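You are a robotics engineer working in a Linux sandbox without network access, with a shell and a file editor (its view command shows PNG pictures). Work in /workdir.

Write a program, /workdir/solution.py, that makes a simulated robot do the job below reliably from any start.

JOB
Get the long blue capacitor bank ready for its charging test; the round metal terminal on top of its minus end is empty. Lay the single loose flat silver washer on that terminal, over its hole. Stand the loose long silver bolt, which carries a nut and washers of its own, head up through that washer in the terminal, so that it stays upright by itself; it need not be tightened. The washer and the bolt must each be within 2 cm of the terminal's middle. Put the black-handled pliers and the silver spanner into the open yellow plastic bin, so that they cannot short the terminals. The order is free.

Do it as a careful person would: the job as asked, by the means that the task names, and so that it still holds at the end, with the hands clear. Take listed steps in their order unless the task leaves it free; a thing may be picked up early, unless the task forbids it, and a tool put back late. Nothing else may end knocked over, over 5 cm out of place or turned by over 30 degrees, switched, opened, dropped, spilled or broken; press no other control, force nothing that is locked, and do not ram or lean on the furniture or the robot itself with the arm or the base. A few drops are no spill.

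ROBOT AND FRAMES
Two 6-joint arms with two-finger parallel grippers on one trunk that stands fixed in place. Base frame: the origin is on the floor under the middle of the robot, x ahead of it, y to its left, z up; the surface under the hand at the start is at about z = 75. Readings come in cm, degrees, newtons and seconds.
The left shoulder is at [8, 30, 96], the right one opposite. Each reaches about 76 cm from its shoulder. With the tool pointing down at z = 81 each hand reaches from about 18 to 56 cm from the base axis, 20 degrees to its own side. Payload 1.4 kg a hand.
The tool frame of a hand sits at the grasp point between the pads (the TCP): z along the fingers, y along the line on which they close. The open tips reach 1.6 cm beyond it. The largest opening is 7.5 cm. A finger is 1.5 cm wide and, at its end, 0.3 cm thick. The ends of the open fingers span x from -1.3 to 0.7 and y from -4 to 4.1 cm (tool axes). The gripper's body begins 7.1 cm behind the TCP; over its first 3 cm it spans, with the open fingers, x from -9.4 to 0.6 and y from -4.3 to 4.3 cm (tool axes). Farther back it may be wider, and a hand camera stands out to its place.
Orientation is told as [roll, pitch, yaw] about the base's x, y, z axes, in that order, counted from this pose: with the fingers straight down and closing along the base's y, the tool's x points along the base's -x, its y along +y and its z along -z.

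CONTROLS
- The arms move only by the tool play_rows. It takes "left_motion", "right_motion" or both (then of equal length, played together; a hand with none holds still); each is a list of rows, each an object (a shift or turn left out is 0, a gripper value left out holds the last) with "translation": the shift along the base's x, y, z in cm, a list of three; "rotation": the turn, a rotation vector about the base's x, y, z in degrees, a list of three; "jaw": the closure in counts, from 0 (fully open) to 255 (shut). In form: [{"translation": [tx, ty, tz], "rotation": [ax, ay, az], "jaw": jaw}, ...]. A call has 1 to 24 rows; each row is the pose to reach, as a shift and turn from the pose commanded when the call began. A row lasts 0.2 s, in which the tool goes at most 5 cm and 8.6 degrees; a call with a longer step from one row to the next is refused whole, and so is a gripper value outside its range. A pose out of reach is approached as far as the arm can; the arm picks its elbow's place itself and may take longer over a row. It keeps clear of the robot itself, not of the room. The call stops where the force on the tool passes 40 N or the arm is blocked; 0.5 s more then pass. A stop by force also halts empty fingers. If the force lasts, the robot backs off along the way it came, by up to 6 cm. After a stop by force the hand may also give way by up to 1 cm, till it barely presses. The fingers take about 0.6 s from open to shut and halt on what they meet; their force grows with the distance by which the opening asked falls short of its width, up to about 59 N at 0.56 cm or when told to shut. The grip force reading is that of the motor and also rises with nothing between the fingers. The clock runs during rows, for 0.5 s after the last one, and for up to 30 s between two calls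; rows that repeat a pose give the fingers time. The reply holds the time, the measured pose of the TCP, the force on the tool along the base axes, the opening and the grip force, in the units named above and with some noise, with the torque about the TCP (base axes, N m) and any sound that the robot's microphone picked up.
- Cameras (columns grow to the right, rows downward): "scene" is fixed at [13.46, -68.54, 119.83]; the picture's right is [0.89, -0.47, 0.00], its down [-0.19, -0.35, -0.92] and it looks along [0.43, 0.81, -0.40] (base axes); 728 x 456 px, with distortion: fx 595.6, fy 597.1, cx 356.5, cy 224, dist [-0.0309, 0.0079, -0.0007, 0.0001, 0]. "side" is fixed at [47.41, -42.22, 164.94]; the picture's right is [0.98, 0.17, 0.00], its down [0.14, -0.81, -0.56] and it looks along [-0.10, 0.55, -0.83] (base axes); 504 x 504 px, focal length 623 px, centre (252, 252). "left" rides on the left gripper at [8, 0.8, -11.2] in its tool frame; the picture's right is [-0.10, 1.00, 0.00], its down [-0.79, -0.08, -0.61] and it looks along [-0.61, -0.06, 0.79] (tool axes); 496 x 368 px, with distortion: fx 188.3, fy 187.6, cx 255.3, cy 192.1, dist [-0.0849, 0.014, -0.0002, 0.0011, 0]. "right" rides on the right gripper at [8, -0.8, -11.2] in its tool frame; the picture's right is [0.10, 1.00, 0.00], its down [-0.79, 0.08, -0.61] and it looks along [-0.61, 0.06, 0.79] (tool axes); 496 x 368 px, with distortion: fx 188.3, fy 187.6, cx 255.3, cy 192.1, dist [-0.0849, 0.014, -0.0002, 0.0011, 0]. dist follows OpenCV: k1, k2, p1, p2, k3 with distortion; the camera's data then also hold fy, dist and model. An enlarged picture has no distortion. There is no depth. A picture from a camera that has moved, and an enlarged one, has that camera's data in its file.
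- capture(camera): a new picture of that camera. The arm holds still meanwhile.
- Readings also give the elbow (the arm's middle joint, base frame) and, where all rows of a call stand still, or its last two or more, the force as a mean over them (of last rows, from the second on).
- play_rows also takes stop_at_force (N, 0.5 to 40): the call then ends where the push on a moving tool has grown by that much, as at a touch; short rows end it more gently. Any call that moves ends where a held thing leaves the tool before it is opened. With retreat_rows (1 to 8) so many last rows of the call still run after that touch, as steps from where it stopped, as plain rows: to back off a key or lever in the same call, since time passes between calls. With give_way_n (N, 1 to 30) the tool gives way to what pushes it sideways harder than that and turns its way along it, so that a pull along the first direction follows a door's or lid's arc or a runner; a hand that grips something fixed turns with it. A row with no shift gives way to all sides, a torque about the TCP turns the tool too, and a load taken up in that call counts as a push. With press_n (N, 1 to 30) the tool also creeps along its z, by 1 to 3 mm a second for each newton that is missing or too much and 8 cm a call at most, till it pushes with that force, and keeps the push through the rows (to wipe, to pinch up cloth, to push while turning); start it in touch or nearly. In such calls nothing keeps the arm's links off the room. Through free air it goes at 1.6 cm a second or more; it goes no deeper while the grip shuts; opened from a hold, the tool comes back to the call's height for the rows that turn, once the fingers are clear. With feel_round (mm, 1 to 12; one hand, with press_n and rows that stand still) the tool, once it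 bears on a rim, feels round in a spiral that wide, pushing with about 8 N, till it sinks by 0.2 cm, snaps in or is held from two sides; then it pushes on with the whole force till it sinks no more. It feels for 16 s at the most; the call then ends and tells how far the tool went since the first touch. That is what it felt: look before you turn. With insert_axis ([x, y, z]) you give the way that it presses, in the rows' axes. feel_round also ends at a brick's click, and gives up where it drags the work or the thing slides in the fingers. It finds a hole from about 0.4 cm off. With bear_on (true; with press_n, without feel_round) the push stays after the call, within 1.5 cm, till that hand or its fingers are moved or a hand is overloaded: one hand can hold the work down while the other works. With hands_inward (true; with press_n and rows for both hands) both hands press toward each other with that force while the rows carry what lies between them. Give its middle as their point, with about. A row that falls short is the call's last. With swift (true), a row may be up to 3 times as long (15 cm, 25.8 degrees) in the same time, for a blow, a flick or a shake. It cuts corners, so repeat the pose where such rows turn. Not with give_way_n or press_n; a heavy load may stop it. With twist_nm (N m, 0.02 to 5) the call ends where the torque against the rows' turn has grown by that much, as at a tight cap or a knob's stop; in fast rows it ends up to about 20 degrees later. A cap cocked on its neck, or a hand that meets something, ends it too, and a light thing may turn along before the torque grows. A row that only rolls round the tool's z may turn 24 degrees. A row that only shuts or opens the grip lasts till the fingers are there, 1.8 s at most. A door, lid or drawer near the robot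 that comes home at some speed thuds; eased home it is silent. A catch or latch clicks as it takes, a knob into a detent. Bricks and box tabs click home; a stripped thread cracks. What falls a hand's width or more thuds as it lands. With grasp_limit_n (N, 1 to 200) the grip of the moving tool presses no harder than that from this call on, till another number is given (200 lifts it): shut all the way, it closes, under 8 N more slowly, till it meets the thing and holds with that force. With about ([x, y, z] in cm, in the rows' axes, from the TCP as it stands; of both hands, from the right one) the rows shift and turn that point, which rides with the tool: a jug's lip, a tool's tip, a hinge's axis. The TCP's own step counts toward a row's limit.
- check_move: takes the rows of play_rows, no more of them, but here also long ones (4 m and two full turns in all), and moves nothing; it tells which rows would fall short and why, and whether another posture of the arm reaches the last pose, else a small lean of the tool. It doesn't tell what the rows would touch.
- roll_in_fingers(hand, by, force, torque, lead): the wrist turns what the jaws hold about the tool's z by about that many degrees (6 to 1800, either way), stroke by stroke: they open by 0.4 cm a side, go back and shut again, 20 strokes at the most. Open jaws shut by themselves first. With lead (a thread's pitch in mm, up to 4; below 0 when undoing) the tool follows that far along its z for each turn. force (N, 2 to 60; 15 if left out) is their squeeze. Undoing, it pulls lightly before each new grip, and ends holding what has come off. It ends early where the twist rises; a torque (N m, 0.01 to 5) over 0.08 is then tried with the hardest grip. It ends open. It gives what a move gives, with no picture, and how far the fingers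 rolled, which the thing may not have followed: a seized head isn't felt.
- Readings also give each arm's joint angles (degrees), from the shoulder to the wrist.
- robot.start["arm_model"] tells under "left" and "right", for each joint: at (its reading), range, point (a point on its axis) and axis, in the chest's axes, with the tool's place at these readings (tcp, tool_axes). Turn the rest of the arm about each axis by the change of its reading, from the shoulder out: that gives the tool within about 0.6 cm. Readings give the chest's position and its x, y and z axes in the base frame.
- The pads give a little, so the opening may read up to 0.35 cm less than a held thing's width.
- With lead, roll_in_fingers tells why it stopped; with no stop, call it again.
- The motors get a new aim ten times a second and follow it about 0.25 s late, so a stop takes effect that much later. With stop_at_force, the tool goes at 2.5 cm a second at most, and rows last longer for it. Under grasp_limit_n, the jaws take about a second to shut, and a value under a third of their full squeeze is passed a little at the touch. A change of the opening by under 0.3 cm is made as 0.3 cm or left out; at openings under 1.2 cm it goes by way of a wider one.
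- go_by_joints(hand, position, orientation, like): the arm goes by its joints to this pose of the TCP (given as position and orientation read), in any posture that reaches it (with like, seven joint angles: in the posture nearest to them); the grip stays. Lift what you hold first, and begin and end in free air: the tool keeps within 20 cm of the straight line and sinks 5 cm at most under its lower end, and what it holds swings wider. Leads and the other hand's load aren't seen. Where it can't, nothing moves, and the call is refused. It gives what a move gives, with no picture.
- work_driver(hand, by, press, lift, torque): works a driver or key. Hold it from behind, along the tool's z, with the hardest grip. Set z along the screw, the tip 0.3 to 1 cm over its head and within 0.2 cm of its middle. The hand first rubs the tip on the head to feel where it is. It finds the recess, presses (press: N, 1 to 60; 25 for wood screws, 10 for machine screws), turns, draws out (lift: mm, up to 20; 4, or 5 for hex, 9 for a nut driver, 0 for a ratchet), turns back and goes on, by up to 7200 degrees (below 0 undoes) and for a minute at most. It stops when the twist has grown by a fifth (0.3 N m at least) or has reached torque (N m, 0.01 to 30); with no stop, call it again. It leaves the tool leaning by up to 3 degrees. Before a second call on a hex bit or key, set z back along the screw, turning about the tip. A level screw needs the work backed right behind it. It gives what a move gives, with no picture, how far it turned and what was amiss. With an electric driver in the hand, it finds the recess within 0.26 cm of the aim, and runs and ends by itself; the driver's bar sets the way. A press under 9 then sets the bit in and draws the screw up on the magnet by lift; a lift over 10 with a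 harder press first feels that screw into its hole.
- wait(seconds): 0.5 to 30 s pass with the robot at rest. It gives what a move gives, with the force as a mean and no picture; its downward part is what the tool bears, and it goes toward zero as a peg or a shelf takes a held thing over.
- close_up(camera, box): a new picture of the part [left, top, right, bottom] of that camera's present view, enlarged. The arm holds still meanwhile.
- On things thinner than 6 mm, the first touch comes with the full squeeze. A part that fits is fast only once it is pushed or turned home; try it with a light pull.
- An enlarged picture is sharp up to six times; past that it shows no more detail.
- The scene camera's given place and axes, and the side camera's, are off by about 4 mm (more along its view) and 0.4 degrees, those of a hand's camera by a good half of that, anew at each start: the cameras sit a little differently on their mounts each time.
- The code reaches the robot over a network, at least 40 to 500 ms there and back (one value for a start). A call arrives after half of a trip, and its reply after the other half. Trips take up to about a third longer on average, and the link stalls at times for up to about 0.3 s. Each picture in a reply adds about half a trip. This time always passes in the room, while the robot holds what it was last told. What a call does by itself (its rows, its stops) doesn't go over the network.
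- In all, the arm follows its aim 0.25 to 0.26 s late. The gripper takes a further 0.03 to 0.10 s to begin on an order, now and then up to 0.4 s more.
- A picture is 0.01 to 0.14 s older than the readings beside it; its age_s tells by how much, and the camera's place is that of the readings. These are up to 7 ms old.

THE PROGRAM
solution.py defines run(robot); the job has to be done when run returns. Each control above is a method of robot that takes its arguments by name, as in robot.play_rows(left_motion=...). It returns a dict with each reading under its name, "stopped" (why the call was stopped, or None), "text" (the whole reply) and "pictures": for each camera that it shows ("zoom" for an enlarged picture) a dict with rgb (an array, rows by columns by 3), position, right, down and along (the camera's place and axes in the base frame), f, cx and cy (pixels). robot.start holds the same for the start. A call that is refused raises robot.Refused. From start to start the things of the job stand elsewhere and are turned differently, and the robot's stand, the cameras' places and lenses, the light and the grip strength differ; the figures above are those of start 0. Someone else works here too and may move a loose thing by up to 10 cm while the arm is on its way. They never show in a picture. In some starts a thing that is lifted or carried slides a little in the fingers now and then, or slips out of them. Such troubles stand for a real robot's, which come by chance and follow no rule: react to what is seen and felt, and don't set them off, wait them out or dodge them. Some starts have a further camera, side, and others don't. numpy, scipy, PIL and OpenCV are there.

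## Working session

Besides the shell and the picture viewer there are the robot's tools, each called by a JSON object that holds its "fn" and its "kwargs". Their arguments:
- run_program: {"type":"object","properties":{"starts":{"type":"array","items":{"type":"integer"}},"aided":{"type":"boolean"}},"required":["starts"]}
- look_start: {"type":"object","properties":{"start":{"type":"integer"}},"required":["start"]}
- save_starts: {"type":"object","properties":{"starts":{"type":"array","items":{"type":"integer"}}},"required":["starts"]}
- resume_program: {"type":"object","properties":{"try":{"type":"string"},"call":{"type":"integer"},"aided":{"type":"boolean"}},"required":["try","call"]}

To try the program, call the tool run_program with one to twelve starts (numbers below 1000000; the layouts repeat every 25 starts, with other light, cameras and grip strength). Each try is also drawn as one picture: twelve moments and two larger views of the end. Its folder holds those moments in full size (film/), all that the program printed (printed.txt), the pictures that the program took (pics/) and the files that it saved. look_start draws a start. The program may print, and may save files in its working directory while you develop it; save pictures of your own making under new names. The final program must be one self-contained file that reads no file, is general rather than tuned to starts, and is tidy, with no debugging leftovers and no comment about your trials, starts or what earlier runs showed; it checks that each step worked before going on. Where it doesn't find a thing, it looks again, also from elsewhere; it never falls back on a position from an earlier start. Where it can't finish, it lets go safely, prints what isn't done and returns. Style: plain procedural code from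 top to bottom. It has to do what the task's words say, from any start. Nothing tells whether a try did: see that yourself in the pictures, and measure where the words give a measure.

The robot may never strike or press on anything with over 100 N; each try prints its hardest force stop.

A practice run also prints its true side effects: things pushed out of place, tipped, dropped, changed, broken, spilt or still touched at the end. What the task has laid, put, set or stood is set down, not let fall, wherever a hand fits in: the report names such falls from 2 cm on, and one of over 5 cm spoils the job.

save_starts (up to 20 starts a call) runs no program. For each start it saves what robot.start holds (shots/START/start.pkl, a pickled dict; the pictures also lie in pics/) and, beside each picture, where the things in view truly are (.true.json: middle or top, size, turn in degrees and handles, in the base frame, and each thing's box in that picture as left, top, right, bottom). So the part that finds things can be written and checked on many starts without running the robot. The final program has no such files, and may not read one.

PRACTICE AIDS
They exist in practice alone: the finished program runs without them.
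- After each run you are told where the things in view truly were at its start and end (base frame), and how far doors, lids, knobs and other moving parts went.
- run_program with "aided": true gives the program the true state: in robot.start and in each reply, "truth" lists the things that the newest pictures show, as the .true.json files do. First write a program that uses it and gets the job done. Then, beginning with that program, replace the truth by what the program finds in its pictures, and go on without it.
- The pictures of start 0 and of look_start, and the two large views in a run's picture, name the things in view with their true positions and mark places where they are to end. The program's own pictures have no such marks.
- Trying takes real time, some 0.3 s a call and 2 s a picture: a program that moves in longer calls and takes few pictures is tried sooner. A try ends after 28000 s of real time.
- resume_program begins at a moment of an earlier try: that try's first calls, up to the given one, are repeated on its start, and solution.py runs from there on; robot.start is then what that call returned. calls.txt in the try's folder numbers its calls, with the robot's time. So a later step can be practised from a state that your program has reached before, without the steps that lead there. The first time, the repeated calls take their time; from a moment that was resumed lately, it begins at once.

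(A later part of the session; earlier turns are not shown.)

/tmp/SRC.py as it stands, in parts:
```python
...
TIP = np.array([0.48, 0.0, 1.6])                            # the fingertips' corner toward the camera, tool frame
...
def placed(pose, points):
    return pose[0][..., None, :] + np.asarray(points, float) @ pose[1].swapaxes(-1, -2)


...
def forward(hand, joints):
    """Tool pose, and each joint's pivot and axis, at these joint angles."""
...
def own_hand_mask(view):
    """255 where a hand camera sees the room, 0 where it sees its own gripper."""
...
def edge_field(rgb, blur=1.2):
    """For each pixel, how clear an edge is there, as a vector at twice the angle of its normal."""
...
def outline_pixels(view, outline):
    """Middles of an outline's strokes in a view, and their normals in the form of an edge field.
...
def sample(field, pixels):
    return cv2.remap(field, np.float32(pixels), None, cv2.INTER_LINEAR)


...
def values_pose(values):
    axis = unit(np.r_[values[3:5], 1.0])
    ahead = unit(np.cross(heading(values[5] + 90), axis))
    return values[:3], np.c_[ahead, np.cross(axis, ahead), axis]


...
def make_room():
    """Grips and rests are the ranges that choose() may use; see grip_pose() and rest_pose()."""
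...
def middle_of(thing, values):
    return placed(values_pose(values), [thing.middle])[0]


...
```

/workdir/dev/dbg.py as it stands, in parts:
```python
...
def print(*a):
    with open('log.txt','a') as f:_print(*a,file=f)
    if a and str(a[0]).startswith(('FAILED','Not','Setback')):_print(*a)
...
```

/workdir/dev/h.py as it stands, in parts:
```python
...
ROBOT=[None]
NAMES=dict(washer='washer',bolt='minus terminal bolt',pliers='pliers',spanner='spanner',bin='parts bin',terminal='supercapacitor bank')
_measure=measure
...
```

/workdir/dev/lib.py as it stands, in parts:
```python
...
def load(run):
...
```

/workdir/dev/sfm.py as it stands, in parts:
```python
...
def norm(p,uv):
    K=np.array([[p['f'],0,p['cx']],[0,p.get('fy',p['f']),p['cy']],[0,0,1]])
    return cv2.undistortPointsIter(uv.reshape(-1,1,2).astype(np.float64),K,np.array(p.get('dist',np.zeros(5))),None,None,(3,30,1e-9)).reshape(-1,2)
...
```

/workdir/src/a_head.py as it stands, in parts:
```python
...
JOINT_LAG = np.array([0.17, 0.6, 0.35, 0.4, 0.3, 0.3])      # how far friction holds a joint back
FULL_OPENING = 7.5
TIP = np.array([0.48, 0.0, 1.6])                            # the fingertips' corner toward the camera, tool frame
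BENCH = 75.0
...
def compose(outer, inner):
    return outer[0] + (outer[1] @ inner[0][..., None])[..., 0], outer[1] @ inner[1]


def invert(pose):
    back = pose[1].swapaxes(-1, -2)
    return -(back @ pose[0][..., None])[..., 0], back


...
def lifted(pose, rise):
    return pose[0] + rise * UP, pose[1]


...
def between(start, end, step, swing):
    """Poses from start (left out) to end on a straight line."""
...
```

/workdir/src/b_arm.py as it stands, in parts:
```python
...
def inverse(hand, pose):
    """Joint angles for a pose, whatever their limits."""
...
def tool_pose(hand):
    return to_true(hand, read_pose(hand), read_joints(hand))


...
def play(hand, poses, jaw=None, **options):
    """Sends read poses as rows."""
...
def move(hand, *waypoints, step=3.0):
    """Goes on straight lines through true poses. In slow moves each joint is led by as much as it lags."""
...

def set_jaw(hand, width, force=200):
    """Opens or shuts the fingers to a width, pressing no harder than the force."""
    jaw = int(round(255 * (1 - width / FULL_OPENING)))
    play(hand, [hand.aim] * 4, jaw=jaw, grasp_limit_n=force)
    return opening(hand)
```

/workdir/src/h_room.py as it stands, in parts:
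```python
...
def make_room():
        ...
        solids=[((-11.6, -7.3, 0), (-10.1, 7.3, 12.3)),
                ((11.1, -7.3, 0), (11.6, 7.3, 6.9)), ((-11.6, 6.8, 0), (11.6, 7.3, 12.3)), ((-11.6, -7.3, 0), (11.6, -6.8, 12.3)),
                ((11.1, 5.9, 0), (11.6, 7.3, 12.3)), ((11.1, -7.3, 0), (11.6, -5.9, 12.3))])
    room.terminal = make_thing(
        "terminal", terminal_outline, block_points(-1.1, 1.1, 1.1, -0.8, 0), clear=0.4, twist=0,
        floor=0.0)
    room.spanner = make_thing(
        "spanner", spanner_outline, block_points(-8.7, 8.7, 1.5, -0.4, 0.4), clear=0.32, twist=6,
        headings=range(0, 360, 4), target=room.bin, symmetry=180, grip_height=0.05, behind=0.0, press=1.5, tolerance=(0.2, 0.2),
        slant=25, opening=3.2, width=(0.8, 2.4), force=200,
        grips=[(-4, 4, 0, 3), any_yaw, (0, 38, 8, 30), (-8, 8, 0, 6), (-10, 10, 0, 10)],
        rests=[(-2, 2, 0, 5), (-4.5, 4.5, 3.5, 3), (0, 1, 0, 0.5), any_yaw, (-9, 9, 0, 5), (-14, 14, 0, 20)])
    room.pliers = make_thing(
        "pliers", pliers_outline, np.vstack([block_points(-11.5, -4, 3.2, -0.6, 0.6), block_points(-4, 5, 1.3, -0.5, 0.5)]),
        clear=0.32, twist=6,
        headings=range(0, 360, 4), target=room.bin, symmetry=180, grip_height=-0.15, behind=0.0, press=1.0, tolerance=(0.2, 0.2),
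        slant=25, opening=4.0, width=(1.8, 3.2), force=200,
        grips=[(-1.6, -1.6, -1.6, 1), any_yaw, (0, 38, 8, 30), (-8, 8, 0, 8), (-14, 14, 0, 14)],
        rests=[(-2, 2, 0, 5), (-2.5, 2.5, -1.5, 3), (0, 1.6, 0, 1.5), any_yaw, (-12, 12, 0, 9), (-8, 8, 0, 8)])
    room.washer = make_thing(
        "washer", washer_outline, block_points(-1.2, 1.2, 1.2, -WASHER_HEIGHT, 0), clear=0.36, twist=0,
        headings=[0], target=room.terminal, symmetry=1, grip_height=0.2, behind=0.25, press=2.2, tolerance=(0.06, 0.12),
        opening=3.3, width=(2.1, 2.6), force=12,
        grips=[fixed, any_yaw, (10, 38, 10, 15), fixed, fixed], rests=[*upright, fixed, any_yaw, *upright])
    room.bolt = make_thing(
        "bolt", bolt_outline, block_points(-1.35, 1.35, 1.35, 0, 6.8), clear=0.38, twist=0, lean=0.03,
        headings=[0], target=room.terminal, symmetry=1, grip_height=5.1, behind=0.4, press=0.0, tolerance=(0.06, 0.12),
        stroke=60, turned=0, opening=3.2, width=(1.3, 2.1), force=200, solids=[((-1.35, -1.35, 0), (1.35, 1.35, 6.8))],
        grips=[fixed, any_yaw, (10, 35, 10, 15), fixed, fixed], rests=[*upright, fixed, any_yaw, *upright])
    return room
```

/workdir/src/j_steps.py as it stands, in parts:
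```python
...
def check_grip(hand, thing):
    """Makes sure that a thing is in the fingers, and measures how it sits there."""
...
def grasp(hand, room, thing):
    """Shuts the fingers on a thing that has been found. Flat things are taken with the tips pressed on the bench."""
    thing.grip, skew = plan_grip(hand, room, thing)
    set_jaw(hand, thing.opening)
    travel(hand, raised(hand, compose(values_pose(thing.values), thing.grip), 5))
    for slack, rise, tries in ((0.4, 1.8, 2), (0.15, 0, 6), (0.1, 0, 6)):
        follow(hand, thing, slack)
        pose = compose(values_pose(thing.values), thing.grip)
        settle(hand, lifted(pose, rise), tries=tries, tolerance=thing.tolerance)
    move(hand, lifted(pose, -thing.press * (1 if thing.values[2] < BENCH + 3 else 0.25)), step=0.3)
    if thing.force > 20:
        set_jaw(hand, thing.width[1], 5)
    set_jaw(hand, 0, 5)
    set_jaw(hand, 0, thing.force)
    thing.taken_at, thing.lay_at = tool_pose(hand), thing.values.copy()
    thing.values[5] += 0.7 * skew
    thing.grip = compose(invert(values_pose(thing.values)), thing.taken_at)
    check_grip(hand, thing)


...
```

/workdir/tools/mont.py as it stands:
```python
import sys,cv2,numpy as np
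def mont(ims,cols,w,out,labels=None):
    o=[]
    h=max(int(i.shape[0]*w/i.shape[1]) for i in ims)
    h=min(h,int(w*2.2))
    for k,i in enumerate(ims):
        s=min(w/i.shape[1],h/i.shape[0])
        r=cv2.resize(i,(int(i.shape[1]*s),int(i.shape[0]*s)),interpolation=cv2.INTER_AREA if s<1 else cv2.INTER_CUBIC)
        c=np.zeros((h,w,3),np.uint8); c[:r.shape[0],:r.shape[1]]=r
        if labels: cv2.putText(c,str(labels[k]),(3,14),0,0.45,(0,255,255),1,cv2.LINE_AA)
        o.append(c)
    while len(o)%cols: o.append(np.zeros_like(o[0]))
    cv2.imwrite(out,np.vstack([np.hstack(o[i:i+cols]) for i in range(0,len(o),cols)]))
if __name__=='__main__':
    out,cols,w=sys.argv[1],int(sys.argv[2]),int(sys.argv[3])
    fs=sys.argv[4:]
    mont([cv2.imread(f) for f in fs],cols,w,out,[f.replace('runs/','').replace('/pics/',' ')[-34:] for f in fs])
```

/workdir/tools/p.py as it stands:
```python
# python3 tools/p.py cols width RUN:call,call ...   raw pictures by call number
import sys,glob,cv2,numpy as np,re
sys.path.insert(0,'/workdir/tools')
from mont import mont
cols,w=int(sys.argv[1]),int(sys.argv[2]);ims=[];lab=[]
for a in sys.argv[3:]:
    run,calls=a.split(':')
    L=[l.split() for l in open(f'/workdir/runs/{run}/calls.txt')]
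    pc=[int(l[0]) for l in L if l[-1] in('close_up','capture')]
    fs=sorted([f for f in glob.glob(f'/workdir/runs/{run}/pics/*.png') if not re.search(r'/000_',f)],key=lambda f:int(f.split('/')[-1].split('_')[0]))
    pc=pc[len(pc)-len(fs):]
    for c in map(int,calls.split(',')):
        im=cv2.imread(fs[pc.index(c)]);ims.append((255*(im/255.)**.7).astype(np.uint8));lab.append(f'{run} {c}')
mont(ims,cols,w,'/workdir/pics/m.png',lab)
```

```bash
cd /workdir; cat > /tmp/a.py <<'E'
exec(open('/workdir/dev/lib.py').read())
D,H=pickle.load(open('runs/032_start4/soft.pkl','rb'));H={h.name:h for h in H}
X=[];Y=[]
for d in D:
    h=H[d['hand']];p,r,pv,ax=forward(h,d['q'])
    tau=np.cross(ax,p-pv)@np.array(d['F'])/100+ax@np.array(d['T'])
    dq=d['qa']-d['qr'];X.append(dq);Y.append(tau)
    tip=placed(d['true'],[TIP])[0]
    if d['tag']=='free':t0=tip;q0=d['qr'];print('levers',np.cross(ax,p+r@TIP-pv)[:,2])
    print(d['hand'][0],str(d['tag']).ljust(5),'tip',tip-t0,'F',np.array(d['F']),'dq',dq,'tau',tau,'moved',d['qr']-q0)
X,Y=np.array(X),np.array(Y)
for j in range(6):
    c=np.polyfit(X[:,j],Y[:,j],1);print(j,c,np.std(Y[:,j]-np.polyval(c,X[:,j])))
E
python3 /tmp/a.py
```

```text
levers [  0.   -27.72 -17.02  -0.06   1.38  -0.07]
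r free  tip [0. 0. 0.] F [-1.2 -0.1  0. ] dq [-0.03 -0.1   0.02  0.03  0.01 -0.09] tau [ 0.07  0.18  0.46  0.24 -0.07  0.07] moved [0. 0. 0. 0. 0. 0.]
r 0.5   tip [ 0.06  0.   -0.22] F [0.1 0.2 2. ] dq [ 0.02  0.42  0.14 -0.47  0.02 -0.06] tau [ 0.02 -0.53 -0.36  0.01 -0.01  0.04] moved [-0.05  0.38  0.12 -0.64 -0.01 -0.03]
r 1     tip [ 0.04  0.   -0.25] F [-2.2 -0.7  6.9] dq [ 0.    1.31  0.29 -1.5   0.02 -0.07] tau [ 0.06 -1.38 -0.08  0.64  0.02  0.07] moved [-0.03  0.41  0.18 -0.73 -0.01 -0.02]
r 1.5   tip [ 0.04  0.01 -0.29] F [-1.8 -1.1 11.2] dq [-0.05  2.11  0.55 -2.59 -0.07 -0.22] tau [-0.06 -2.41 -0.68  0.8   0.08  0.05] moved [ 0.02  0.55  0.12 -0.76  0.08  0.13]
r 2.2   tip [ 0.04  0.   -0.4 ] F [-3.4 -1.3 16.9] dq [-0.06  2.96  1.19 -4.5  -0.1  -0.27] tau [-0.01 -3.65 -0.9   1.24  0.05  0.19] moved [ 0.03  1.03 -0.29 -0.41  0.11  0.18]
r 3     tip [ 0.03 -0.01 -0.45] F [-2.5 -1.  22.3] dq [-0.14  4.12  1.83 -6.67 -0.27 -0.41] tau [ 0.08 -5.12 -1.94  1.27  0.13  0.07] moved [ 0.11  1.44 -0.72  0.02  0.28  0.32]
r 4     tip [ 0.04  0.   -0.57] F [-2.8 -0.2 30.1] dq [-0.29  5.53  2.53 -9.23 -0.52 -0.6 ] tau [ 0.31 -7.02 -2.91  1.62  0.03  0.16] moved [ 0.26  2.03 -1.25  0.42  0.53  0.51]
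r up    tip [-0.08 -0.09  3.08] F [ 1.   0.5 -0.8] dq [-0.12  0.05 -0.03 -0.27 -0.27 -0.06] tau [ 0.01  0.03 -0.32 -0.29  0.06 -0.03] moved [ 0.09 -5.19 -1.87  7.19  0.29 -0.03]
levers [ -0.   -28.85 -22.19  -8.1   -0.89   0.22]
r free  tip [0. 0. 0.] F [ 0.4  0.2 -0.6] dq [-0.03 -0.02 -0.09  0.28  0.04  0.01] tau [ 0.11  0.12  0.   -0.02 -0.05 -0.01] moved [0. 0. 0. 0. 0. 0.]
r 0.5   tip [-0.05 -0.03 -0.21] F [-0.6  0.3  3.8] dq [ 0.14  0.73  0.08 -0.72  0.17  0.06] tau [ 0.04 -0.87 -0.44 -0.05 -0.09  0.04] moved [-0.16  0.49  0.09 -0.47 -0.13 -0.06]
r 1     tip [-0.05  0.02 -0.27] F [-4.3  0.8 12.1] dq [ 0.05  1.84  0.23 -1.98  0.17  0.07] tau [-0.1  -2.5  -0.56  0.19 -0.13  0.04] moved [-0.07  0.63  0.16 -0.68 -0.13 -0.07]
r 1.5   tip [-0.03 -0.01 -0.33] F [-8.9  2.7 20. ] dq [ 0.1   2.93  0.47 -3.29  0.2   0.12] tau [ 0.06 -3.67  0.09  0.87 -0.19  0.04] moved [-0.12  0.82  0.12 -0.83 -0.16 -0.11]
r 2.2   tip [-0.05 -0.   -0.43] F [-12.6   2.8  30.3] dq [ 0.1   4.48  0.81 -5.37  0.24  0.21] tau [-0.21 -5.84 -0.42  1.01 -0.17  0.04] moved [-0.13  1.1   0.01 -0.79 -0.2  -0.2 ]
levers [ -0.   -29.13 -19.59  -3.18   0.89   0.44]
r free  tip [0. 0. 0.] F [-0.2  0.4  1.9] dq [ 0.04 -0.24 -0.25  1.14 -0.1   0.1 ] tau [ 0.09 -0.4  -0.15  0.11  0.04 -0.03] moved [0. 0. 0. 0. 0. 0.]
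r 0.5   tip [ 0.    0.02 -0.05] F [-1.6  0.7  6.9] dq [-0.04  0.64 -0.08  0.18 -0.18  0.23] tau [ 0.05 -1.41 -0.32  0.48  0.09 -0.11] moved [ 0.08  0.08  0.09 -0.23  0.08 -0.14]
r 1     tip [ 0.02  0.03 -0.13] F [-4.1  1.2 11.7] dq [-0.17  1.33  0.33 -1.11 -0.33  0.16] tau [-0.03 -2.21 -0.03  1.05  0.12 -0.21] moved [ 0.21  0.36 -0.09 -0.14  0.23 -0.07]
r 1.5   tip [ 0.01  0.02 -0.17] F [-4.9  2.3 17.2] dq [-0.15  2.18  0.6  -2.25 -0.31  0.36] tau [ 0.2  -3.51 -0.52  1.25  0.08 -0.24] moved [ 0.19  0.5  -0.15 -0.19  0.22 -0.26]
r 2.2   tip [ 0.01 -0.   -0.26] F [-2.6  2.4 24.4] dq [-0.21  3.11  1.35 -4.3  -0.46  0.85] tau [ 0.4  -5.71 -2.52  0.86  0.09 -0.2 ] moved [ 0.26  0.99 -0.65  0.21  0.36 -0.75]
r 3     tip [ 0.01 -0.01 -0.39] F [-4.8  2.9 30.2] dq [-0.53  4.28  1.91 -6.34 -0.94  0.95] tau [ 0.32 -6.8  -2.42  1.45  0.25 -0.31] moved [ 0.57  1.48 -0.98  0.39  0.84 -0.85]
levers [ -0.   -54.34 -29.9   -5.03   1.05  -0.07]
l free  tip [0. 0. 0.] F [-1.8  1.1  0.9] dq [-0.07 -0.82  1.55 -0.96  0.23 -0.12] tau [ 0.08 -0.13  0.3   0.43 -0.02 -0.06] moved [0. 0. 0. 0. 0. 0.]
l 0.5   tip [ 0.01 -0.02 -0.21] F [-5.1  3.5  0.5] dq [-0.07 -0.78  2.18 -1.72  0.26 -0.13] tau [-0.05  0.84  1.57  1.43  0.05 -0.11] moved [ 0.    0.38 -0.29  0.01 -0.03  0.01]
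l 1     tip [ 0.13 -0.06 -0.57] F [ 3.5 -2.4  2.5] dq [-0.03 -0.62  2.14 -1.52  0.24 -0.15] tau [ 0.01 -2.15 -1.95 -1.13 -0.    0.1 ] moved [-0.04  0.66  0.04 -0.92 -0.01  0.03]
l 1.5   tip [ 0.1 -0.1 -0.6] F [0.8 0.2 3.5] dq [-0.08 -0.18  2.36 -2.19  0.22 -0.2 ] tau [-0.33 -1.95 -1.15 -0.25  0.09 -0.02] moved [ 0.02  0.68  0.08 -0.96  0.01  0.08]
l 2.2   tip [ 0.12 -0.11 -0.65] F [ 2.3 -1.1  4.8] dq [-0.09  0.34  2.84 -3.19  0.22 -0.2 ] tau [-0.2  -3.04 -2.1  -0.8   0.02  0.05] moved [ 0.02  0.83 -0.11 -0.93  0.01  0.09]
l 3     tip [ 0.08 -0.15 -0.7 ] F [ 2.6 -2.8  6.9] dq [-0.1   1.25  2.8  -4.02  0.35 -0.12] tau [ 0.56 -4.33 -3.   -1.11 -0.27  0.08] moved [ 0.04  0.73  0.19 -1.17 -0.12  0.  ]
l 4     tip [ 0.06 -0.22 -0.78] F [-5.8  4.  10.8] dq [-0.16  2.56  2.27 -4.54  0.47  0.14] tau [ 0.03 -4.5  -1.16  1.17 -0.14 -0.1 ] moved [ 0.09  0.51  0.89 -1.9  -0.24 -0.26]
l up    tip [-0.31  0.21  2.42] F [-3.   2.4 -1.3] dq [-0.06 -1.56  1.81 -1.53  0.26  0.04] tau [-0.17  1.28  1.37  0.95  0.01 -0.07] moved [-0.   -1.3  -3.16  5.5  -0.03 -0.15]
0 [-0.67 -0.  ] 0.16557071487250774
1 [-1.16 -0.85] 0.9442263004361168
2 [-0.6  -0.08] 0.9921820986987946
3 [-0.15  0.11] 0.6682027996945025
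4 [-0.26 -0.  ] 0.07558216873964878
5 [-0.3  -0.01] 0.07151090989095113
```

```bash
cd /workdir; python3 tools/p.py 3 620 031_start4:96,102,110,128,135,143
```

```text
(no output)
```

View /workdir/pics/m.png

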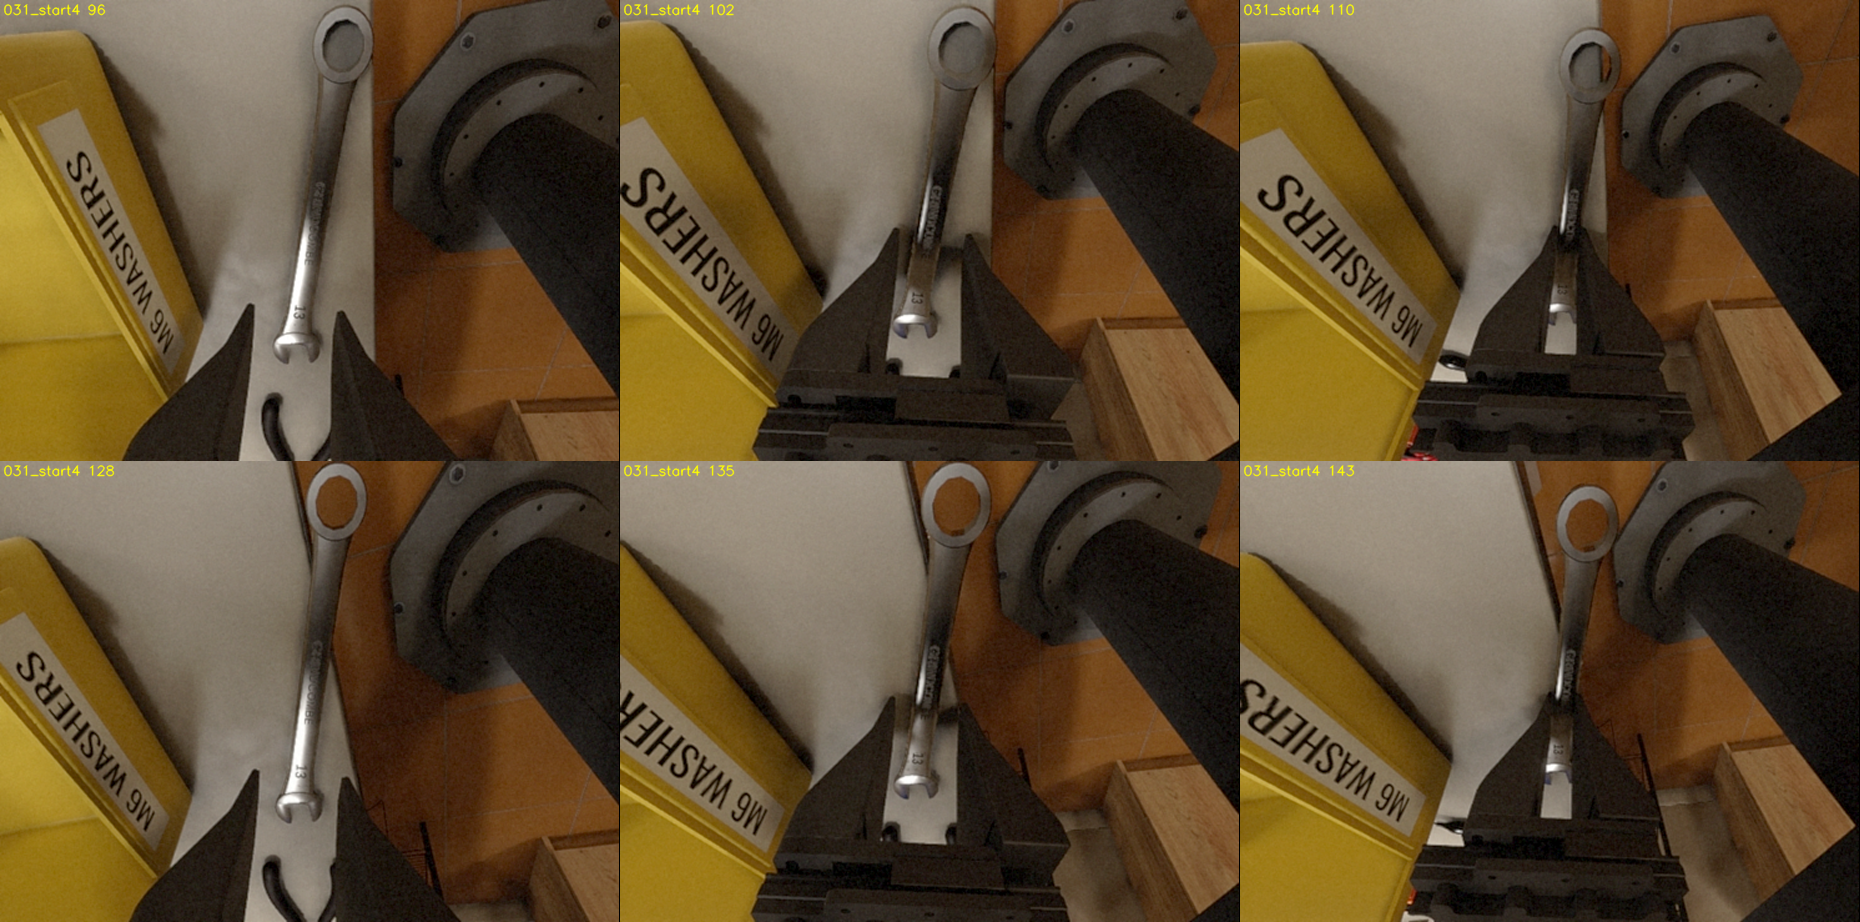

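```bash
cd /workdir; cat > /tmp/a.py <<'E'
exec(open('/workdir/dev/lib.py').read())
NAMES=dict(washer='washer',bolt='minus terminal bolt',pliers='pliers',spanner='spanner')
R=[]
for run in sorted(os.listdir('runs')):
    if run[:3] not in('028','029','031'):continue
    try:d=load(run)
    except Exception as e:continue
    for v in d['views']:
        if v.tag not in NAMES or not v.fits:continue
        f=max(v.fits,key=lambda f:f[2]);x=f[1]
        t=[t for t in (v.truth or []) if t['name']==NAMES[v.tag]]
        th=getattr(make_room(),v.tag)
        true=bool(t) and np.linalg.norm(middle_of(th,np.r_[x,0][:7])-t[0]['centre'])<(2 if v.tag in('pliers','spanner') else 1.0)
        mask=np.float32(own_hand_mask(v)>0);field=edge_field(v.rgb)*mask[...,None]
        px,n=outline_pixels(v,th.outline(np.r_[x,0][:7],v))
        s=(sample(field,px[None])[0]*n).sum(1);w=sample(mask,px[None])[0]*np.hypot(*n.T)
        parts=[s[i].sum()/max(w[i].sum(),1e-3) for i in np.array_split(np.arange(len(s)),4)]
        hit=(w*(s>0.2*w)).sum()/max(w.sum(),1)
        R.append((v.tag,true,v.opening>7,f[2],hit,parts,run,v.call))
pickle.dump(R,open('/tmp/R.pkl','wb'))
for tag in NAMES:
    for true,op in((1,1),(1,0),(0,1)):
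        r=sorted([r for r in R if r[0]==tag and r[1]==true and r[2]==op],key=lambda r:r[3]*(1 if true else -1))
        print(tag,'true' if true else 'false','above' if op else 'near',len(r))
        for q in r[:6]:print('    %.2f hit %.2f'%q[3:5],np.array(q[5]),*q[6:])
E
python3 /tmp/a.py
```

```text
washer true above 8
    0.49 hit 0.79 [0.58 0.49 0.39 0.36] 028_start1 176
    0.51 hit 0.84 [0.61 0.52 0.38 0.41] 031_start1 176
    0.51 hit 0.82 [0.51 0.56 0.41 0.48] 031_start7 286
    0.52 hit 0.79 [0.46 0.6  0.46 0.56] 031_start3 197
    0.53 hit 0.79 [0.48 0.63 0.42 0.53] 031_start3 235
    0.56 hit 0.82 [0.72 0.5  0.45 0.48] 031_start5 280
washer true near 58
    0.28 hit 0.43 [0.12 0.39 0.16 0.16] 028_start6 835
    0.29 hit 0.41 [ 0.13  0.46  0.25 -0.01] 028_start6 699
    0.35 hit 0.50 [ 0.2   0.54  0.32 -0.  ] 028_start6 328
    0.36 hit 0.53 [ 0.26  0.55  0.28 -0.07] 028_start6 361
    0.36 hit 0.52 [ 0.26  0.53  0.28 -0.02] 028_start6 344
    0.38 hit 0.53 [ 0.33  0.52  0.25 -0.04] 028_start6 532
washer false above 73
    0.59 hit 0.91 [0.71 0.51 0.56 0.52] 028_start3 667
    0.58 hit 0.87 [0.69 0.52 0.55 0.53] 028_start3 481
    0.58 hit 0.90 [0.7  0.52 0.56 0.51] 028_start3 290
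    0.55 hit 0.85 [0.51 0.61 0.45 0.49] 028_start3 571
    0.53 hit 0.84 [0.48 0.59 0.41 0.53] 028_start3 383
    0.53 hit 0.88 [0.5  0.61 0.37 0.49] 028_start3 759
bolt true above 12
    0.18 hit 0.27 [0.01 0.02 0.29 0.62] 028_start1 230
    0.54 hit 0.74 [0.4  0.71 0.7  0.24] 028_start1 450
    0.56 hit 0.76 [0.7  0.39 0.65 0.46] 028_start1 592
    0.56 hit 0.87 [0.7  0.57 0.5  0.39] 031_start1 263
    0.56 hit 0.77 [0.69 0.4  0.69 0.44] 028_start1 590
    0.57 hit 0.84 [0.59 0.68 0.43 0.55] 031_start3 303
bolt true near 77
    0.41 hit 0.70 [0.31 0.46 0.37 0.55] 031_start3 325
    0.45 hit 0.74 [0.44 0.49 0.33 0.57] 031_start3 315
    0.45 hit 0.77 [0.29 0.62 0.39 0.53] 031_start3 329
    0.46 hit 0.69 [0.66 0.51 0.27 0.15] 031_start3 350
    0.48 hit 0.73 [0.75 0.28 0.43 0.35] 031_start1 313
    0.49 hit 0.78 [0.7  0.39 0.44 0.35] 031_start3 423
bolt false above 21
    0.32 hit 0.49 [0.38 0.46 0.   0.26] 028_start1 299
    0.19 hit 0.26 [0.07 0.36 0.24 0.03] 028_start1 340
    0.19 hit 0.28 [0.08 0.33 0.15 0.2 ] 028_start1 315
    0.18 hit 0.31 [0.27 0.1  0.19 0.15] 028_start1 290
    0.18 hit 0.28 [0.29 0.19 0.02 0.12] 028_start1 311
    0.17 hit 0.31 [ 0.28  0.19  0.15 -0.03] 028_start1 302
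pliers true above 7
    0.50 hit 0.78 [0.41 0.63 0.5  0.47] 028_start6 177
    0.53 hit 0.80 [0.47 0.62 0.57 0.48] 031_start5 234
    0.53 hit 0.77 [0.39 0.64 0.59 0.52] 028_start3 131
    0.54 hit 0.75 [0.38 0.64 0.59 0.54] 031_start3 134
    0.54 hit 0.77 [0.37 0.67 0.61 0.52] 031_start7 237
    0.55 hit 0.81 [0.47 0.65 0.56 0.52] 028_start1 131
pliers true near 49
    0.31 hit 0.49 [0.69 0.1  0.51 0.05] 031_start1 150
    0.32 hit 0.10 [0.13 0.04 0.07 0.02] 031_start1 142
    0.34 hit 0.14 [0.13 0.07 0.1  0.03] 028_start1 142
    0.34 hit 0.51 [0.7  0.17 0.5  0.07] 028_start1 150
    0.37 hit 0.20 [0.13 0.11 0.13 0.03] 031_start7 247
    0.38 hit 0.59 [0.72 0.17 0.54 0.12] 028_start1 138
pliers false above 0
spanner true above 17
    0.02 hit 0.03 [-0.    0.06  0.01  0.  ] 028_start6 123
    0.05 hit 0.08 [0.08 0.02 0.09 0.01] 028_start6 120
    0.23 hit 0.35 [0.49 0.25 0.02 0.09] 031_start8 336
    0.25 hit 0.49 [0.55 0.14 0.13 0.11] 031_start8 624
    0.40 hit 0.68 [0.28 0.47 0.58 0.3 ] 031_start8 89
    0.41 hit 0.76 [0.55 0.46 0.44 0.14] 028_start6 135
spanner true near 74
    0.26 hit 0.52 [0.55 0.17 0.13 0.13] 031_start8 156
    0.26 hit 0.51 [0.53 0.15 0.19 0.12] 031_start8 170
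    0.26 hit 0.51 [0.49 0.2  0.2  0.11] 031_start8 127
    0.32 hit 0.61 [0.5  0.37 0.21 0.33] 031_start4 114
    0.34 hit 0.21 [0.09 0.2  0.08 0.05] 031_start4 102
    0.34 hit 0.56 [0.27 0.29 0.25 0.15] 028_start3 99
spanner false above 109
    0.37 hit 0.51 [0.5  0.51 0.14 0.23] 031_start8 753
    0.37 hit 0.52 [0.49 0.51 0.13 0.24] 031_start8 464
    0.32 hit 0.53 [0.56 0.43 0.11 0.1 ] 031_start4 194
    0.32 hit 0.47 [0.44 0.45 0.14 0.17] 031_start4 784
    0.32 hit 0.53 [0.57 0.42 0.11 0.1 ] 031_start4 339
    0.32 hit 0.52 [0.58 0.43 0.11 0.07] 031_start4 289
```

```bash
cd /workdir; for r in 012_start1 013_start1 021_start1; do grep -B4 "left the tool" runs/$r/printed.txt | cut -c1-200 | head -8; echo; done; sed -n '/^  250 bolt/,/^  275 bolt/p' runs/031_start1/log.txt | cut -c1-200 | head -20; grep -n "bolt" runs/028_start1/log.txt | sed -n 1,12p | cut -c1-200
```

```text
6.35 [ 0.01 -0.    0.04] bolt [-0.25 -0.08  0.11] [ 0.01  0.01 26.56] 0.58 tip-head [-0.17  0.43  0.11]
checkpoint at_bolt call 119
width 1.97 1.26 1.16 58.6
bolt [-0.24 -0.1   0.05] [ 0.01  0.   26.26] 0.59 tip-head [-0.16  0.5   0.17]
   call 125 play_rows stopped: stopped in row 4 (left hand): the held thing left the tool; the commanded pose is now the measured one

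width 1.97 1.26 1.22 21.6
bolt [ 0.02 -0.02 -0.05] [ 0.01  0.   26.59] 0.58 tip-head [-0.14  0.54  0.16]
   call 126 play_rows stopped: stopped in row 4 (left hand): the held thing left the tool; the commanded pose is now the measured one
--
right_elbow: [19.89, -30.01, 119.61]
left joints allow a turn about the tool's z of: [80.0, -170.0]
chest position: [0.02, -0.01, 96.01]
chest axes: [[1.0, 0.0, 0.0], [0.0, 1.0, 0.0], [0.0, 0.0, 1.0]]

   held [ 1.24 -0.02  7.94] [-0.19  0.   -0.98] [0. 0.] 0.58 1.16 tip-T [ 0.05 -0.11 -0.03] [29.0, 19.9, 78.4] 1 [40.5, 13.4, 89.4] [38.5, 29.9, 82.1]
0.5854541016571607 [29.1, 19.9, 78.4] 0 [40.5, 13.4, 89.4] [38.5, 29.9, 82.1]
width 1.97 1.26 1.16 58.8
bolt [ 0.04 -0.08  0.02] [-0.    0.   20.41] 0.57 tip-head [-0.1   0.46  0.12]
   call 192 play_rows stopped: stopped in row 5 (left hand): the held thing left the tool; the commanded pose is now the measured one

  250 bolt ok   0.60 [29.01 19.86 75.02 -0.01 -0.01 -0.    0.  ] d [0.07 0.07 0.04 0.  ] w 1.6 tip [28.92 20.22 80.1 ] [29.0, 20.0, 78.4] -90.0 2
  254 bolt ok   0.60 [28.86 20.   77.99 -0.01 -0.    0.04  0.  ] d [0.03 0.   0.09 0.  ] w 1.6 tip [28.77 20.35 82.98] [28.8, 20.1, 81.3] -90.0 1
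  plan [ 0.   0.   0.  59.9  0.   0. ] 1.0
   call 255 play_rows stopped: stopped in row 5 (left hand): the held thing left the tool; the commanded pose is now the measured one
Setback with the bolt: the left arm stopped: stopped in row 5 (left hand): the held thing left the tool; the commanded pose is now the measured one.
  263 bolt ok   0.56 [28.72 19.92 75.04  0.01  0.    0.04  0.  ] d [-0.13 -0.18  0.04  0.  ] w 7.48 tip [27.31 20.78 99.39] [28.8, 20.0, 78.4] -88.0 0
  plan [  0.  -76.   10.    0.    0.    0.    0.    0.   55.5   0.    0. ] 1.1
  267 bolt ok   0.61 [28.69 19.79 75.01  0.02  0.01  0.04  0.  ] d [-0.04 -0.13 -0.03  0.  ] w 3.2 tip [28.86 20.37 85.5 ] [28.8, 20.0, 78.4] -88.0 0
     settle 3 [ 0.04 -0.06  0.  ]
  272 bolt ok   0.65 [28.75 19.78 75.01  0.02 -0.    0.04  0.  ] d [ 0.07 -0.01  0.    0.  ] w 3.2 tip [28.64 20.26 81.91] [28.8, 20.0, 78.4] -88.0 0
     settle 4 [-0.05 -0.02  0.01]
  278 bolt ok   0.61 [28.77 19.76 75.02  0.01 -0.    0.04  0.  ] d [ 0.02 -0.03  0.01  0.  ] w 3.2 tip [28.79 20.18 80.1 ] [28.8, 20.0, 78.4] -88.0 0
     settle 1 [-0.04 -0.04  0.01]
  286 bolt ok   0.64 [28.81 19.77 75.02  0.01 -0.01  0.04  0.  ] d [ 0.03  0.02 -0.    0.  ] w 1.6 tip [28.79 20.17 80.11] [28.8, 19.9, 78.4] -88.0 1
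  290 bolt ok   0.61 [28.69 19.89 77.94  0.01  0.    0.12  0.  ] d [ 0.   -0.03  0.04  0.  ] w 1.6 tip [28.69 20.31 82.99] [28.7, 20.0, 81.3] -88.0 1
  plan [ 0.   0.   0.  55.8  0.   0. ] 1.0
  294 bolt ok   0.62 [42.05 12.79 92.2  -0.    0.   55.06  0.  ] d [-0.14  0.07  0.13  0.  ] w 1.6 tip [41.83 12.95 97.11] [41.8, 12.5, 95.5] -33.0 1
  296 seat 0.57 [41.12 13.57 89.68 -0.03  0.02] [40.9, 13.3, 89.4]
  plan [ 0.  0.  0. 56.  0.  0.] 1.2
     settle 7 [0.09 0.04 0.13]
58:  230 bolt MISS 0.18 [28.49 20.61 74.92 -0.01 -0.02  0.    0.  ] d [-0.35  0.61 -0.08  0.  ] w 7.48 tip [15.46 25.65 99.57] [29.0, 20.0, 78.4] -90.0 0
59:  233 bolt MISS 0.04 [46.74 54.12 75.4   0.04  0.    0.    0.  ] d [ 1.58 -0.05  0.4   0.  ] w 7.48 tip [41.13 51.75 99.47] [29.0, 20.0, 78.4] -90.0 0
60:  239 bolt MISS 0.08 [35.78 33.18 75.58 -0.01 -0.01  0.    0.  ] d [1.28 0.52 0.58 0.  ] w 7.48 tip [32.65 32.38 99.32] [29.0, 20.0, 78.4] -90.0 0
61:  242 bolt MISS 0.09 [22.3   7.   75.11  0.01 -0.02  0.    0.  ] d [0.3  1.33 0.11 0.  ] w 7.48 tip [20.94  7.43 99.43] [29.0, 20.0, 78.4] -90.0 0
62:  251 bolt MISS 0.05 [41.69 36.13 75.2   0.   -0.03  0.    0.  ] d [ 1.52 -0.54  0.2   0.  ] w 7.48 tip [37.74 36.23 99.5 ] [29.0, 20.0, 78.4] -90.0 0
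63:  254 bolt MISS 0.16 [27.13 17.73 74.71  0.03  0.11  0.    0.  ] d [-0.21 -0.27 -0.29  0.  ] w 7.48 tip [26.09 18.82 99.35] [29.0, 20.0, 78.4] -90.0 0
64:  263 bolt MISS 0.09 [41.5  56.57 74.95 -0.02 -0.02  0.    0.  ] d [-0.67 -0.26 -0.05  0.  ] w 7.48 tip [38.47 54.1  99.57] [29.0, 20.0, 78.4] -90.0 0
65:  266 bolt MISS 0.10 [42.05 10.24 74.83 -0.01  0.05  0.    0.  ] d [-0.11 -0.6  -0.17  0.  ] w 7.48 tip [38.   10.19 99.12] [29.0, 20.0, 78.4] -90.0 0
66:  275 bolt MISS 0.08 [37.4  20.56 74.9  -0.02  0.03  0.    0.  ] d [-0.1   0.89 -0.1   0.  ] w 7.48 tip [29.53 21.07 99.3 ] [29.0, 20.0, 78.4] -90.0 0
67:  278 bolt MISS 0.10 [19.65 -9.53 74.47  0.05  0.02  0.    0.  ] d [-0.01  0.14 -0.53  0.  ] w 7.48 tip [18.54 -5.71 99.45] [29.0, 20.0, 78.4] -90.0 0
68:  287 bolt MISS 0.14 [64.24 43.13 75.15 -0.    0.03  0.    0.  ] d [0.24 1.29 0.15 0.  ] w 7.48 tip [55.02 40.03 99.69] [29.0, 20.0, 78.4] -90.0 0
69:  290 bolt MISS 0.18 [55.07 38.51 74.95 -0.05 -0.04  0.    0.  ] d [ 0.23  0.01 -0.05  0.  ] w 7.48 tip [49.18 37.83 98.83] [29.0, 20.0, 78.4] -90.0 0
```

```bash
cd /workdir; python3 - <<'E'
import glob,cv2,sys
sys.path.insert(0,'tools')
from mont import mont
ims=[];lab=[]
for r in('012_start1','013_start1','021_start1','026_start0'):
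    im=cv2.imread(f'runs/{r}/film.png');h=im.shape[0];print(im.shape)
    ims.append(im[int(h*.6):]);lab.append(r)
mont(ims,1,1500,'pics/m.png',lab)
E
```

```text
(1000, 1280, 3)
(1000, 1280, 3)
(1000, 1280, 3)
(1000, 1280, 3)
```

View /workdir/pics/m.png

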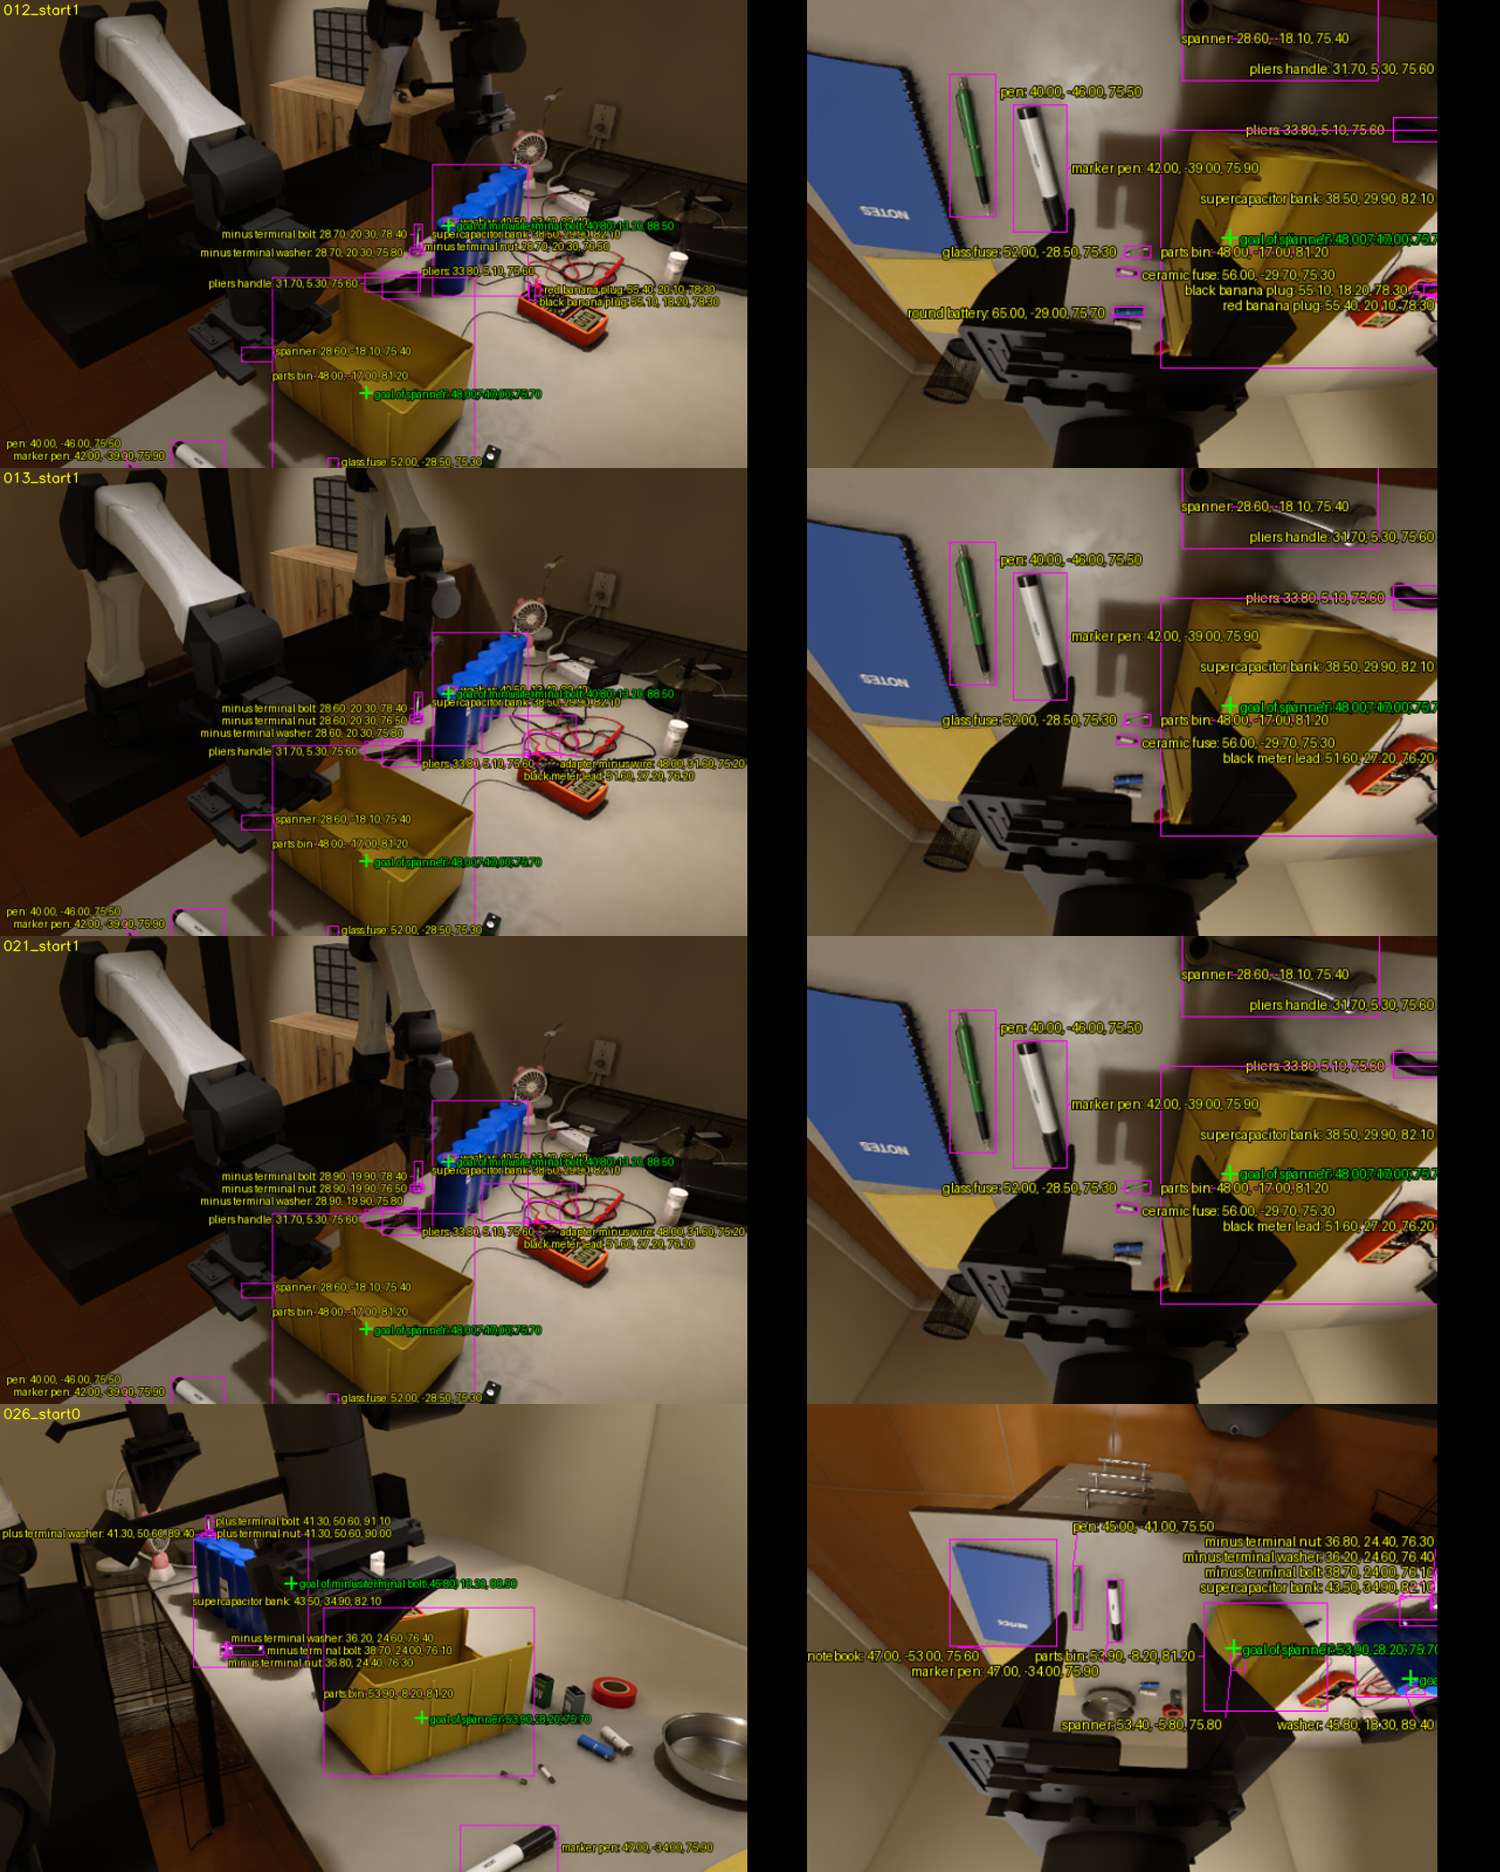

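```bash
cd /workdir; rm -rf src_old3; cp -r src src_old3; python3 - <<'E'
import re
def sub(f,a,b,n=1):
    s=open(f).read();assert s.count(a)>=1,(f,a);open(f,'w').write(s.replace(a,b) if n==0 else s.replace(a,b,n))
sub('src/a_head.py',"FULL_OPENING = 7.5\n","JOINT_STIFFNESS = np.array([140, 140, 140, 17, 17, 17])     # N cm for each degree\nFULL_OPENING = 7.5\n")
sub('src/b_arm.py','''def set_jaw(''','''def bear_down(hand, force):
    """Leans the fingertips on what they touch. The joints are bent so that nothing pushes sideways."""
    joints = inverse(hand, hand.aim)
    position, rotation, pivots, axes = forward(hand, joints)
    levers = np.cross(position + rotation @ TIP - pivots, axes)[:, 2]
    play(hand, between(hand.aim, forward(hand, joints + force * levers / JOINT_STIFFNESS)[:2], 0.5, 1.0))


def set_jaw(''')
sub('src/j_steps.py','''    move(hand, lifted(pose, -thing.press * (1 if thing.values[2] < BENCH + 3 else 0.25)), step=0.3)
    if thing.force > 20:
        set_jaw(hand, thing.width[1], 5)
    set_jaw(hand, 0, 5)
    set_jaw(hand, 0, thing.force)
    thing.taken_at, thing.lay_at = tool_pose(hand), thing.values.copy()
    thing.values[5] += 0.7 * skew
    thing.grip = compose(invert(values_pose(thing.values)), thing.taken_at)
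    check_grip(hand, thing)
''','''    pressed = thing.flat and thing.values[2] < BENCH + 3
    if thing.flat:
        pose = lifted(pose, -thing.height - thing.grip_height)
        move(hand, pose, step=0.15)
    set_jaw(hand, thing.width[1] + 0.2, 5)
    if pressed:
        bear_down(hand, 7)
    set_jaw(hand, 0, 5)
    set_jaw(hand, 0, thing.force)
    thing.taken_at, thing.lay_at = pose, thing.values.copy()
    thing.values[5] += 0.7 * skew
    thing.grip = compose(invert(values_pose(thing.values)), tool_pose(hand))
    check_grip(hand, thing)
''')
sub('src/h_room.py','press=1.5, ','flat=True, ');sub('src/h_room.py','press=1.0, ','flat=True, ');sub('src/h_room.py','press=2.2, ','flat=True, ');sub('src/h_room.py','press=0.0, ','flat=False, ')
E
grep -h " spanner ok" runs/0{28,29,31}*/log.txt | awk '{for(i=1;i<=NF;i++)if($i=="w"&&$(i+1)<2.9)print $(i+1)}' | sort | uniq -c | xargs;  grep -h " pliers ok" runs/0{28,29,31}*/log.txt | awk '{for(i=1;i<=NF;i++)if($i=="w"&&$(i+1)<3.5)print $(i+1)}' | sort | uniq -c | xargs; grep -h " washer ok" runs/0{28,29,31}*/log.txt | awk '{for(i=1;i<=NF;i++)if($i=="w"&&$(i+1)<3)print $(i+1)}' | sort | uniq -c | xargs; grep -h " bolt ok" runs/0{28,29,31}*/log.txt | awk '{for(i=1;i<=NF;i++)if($i=="w"&&$(i+1)<2.9)print $(i+1)}' | sort | uniq -c | xargs
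```

```text
3 1.19 6 1.23 6 1.24 3 1.25 6 1.26 3 1.27 2 1.31 3 1.32 2 2.83 3 2.85 2 2.86
1 2.45 3 2.46 1 2.48 1 2.51 3 2.67 2 2.7 2 2.72 3 2.73 3 2.75 4 2.82 1 2.86
1 1.59 1 1.6 8 1.61 3 2.24 4 2.25 6 2.28 4 2.29 3 2.3 4 2.31 3 2.33
3 1.56 12 1.59 16 1.6 31 1.61
```

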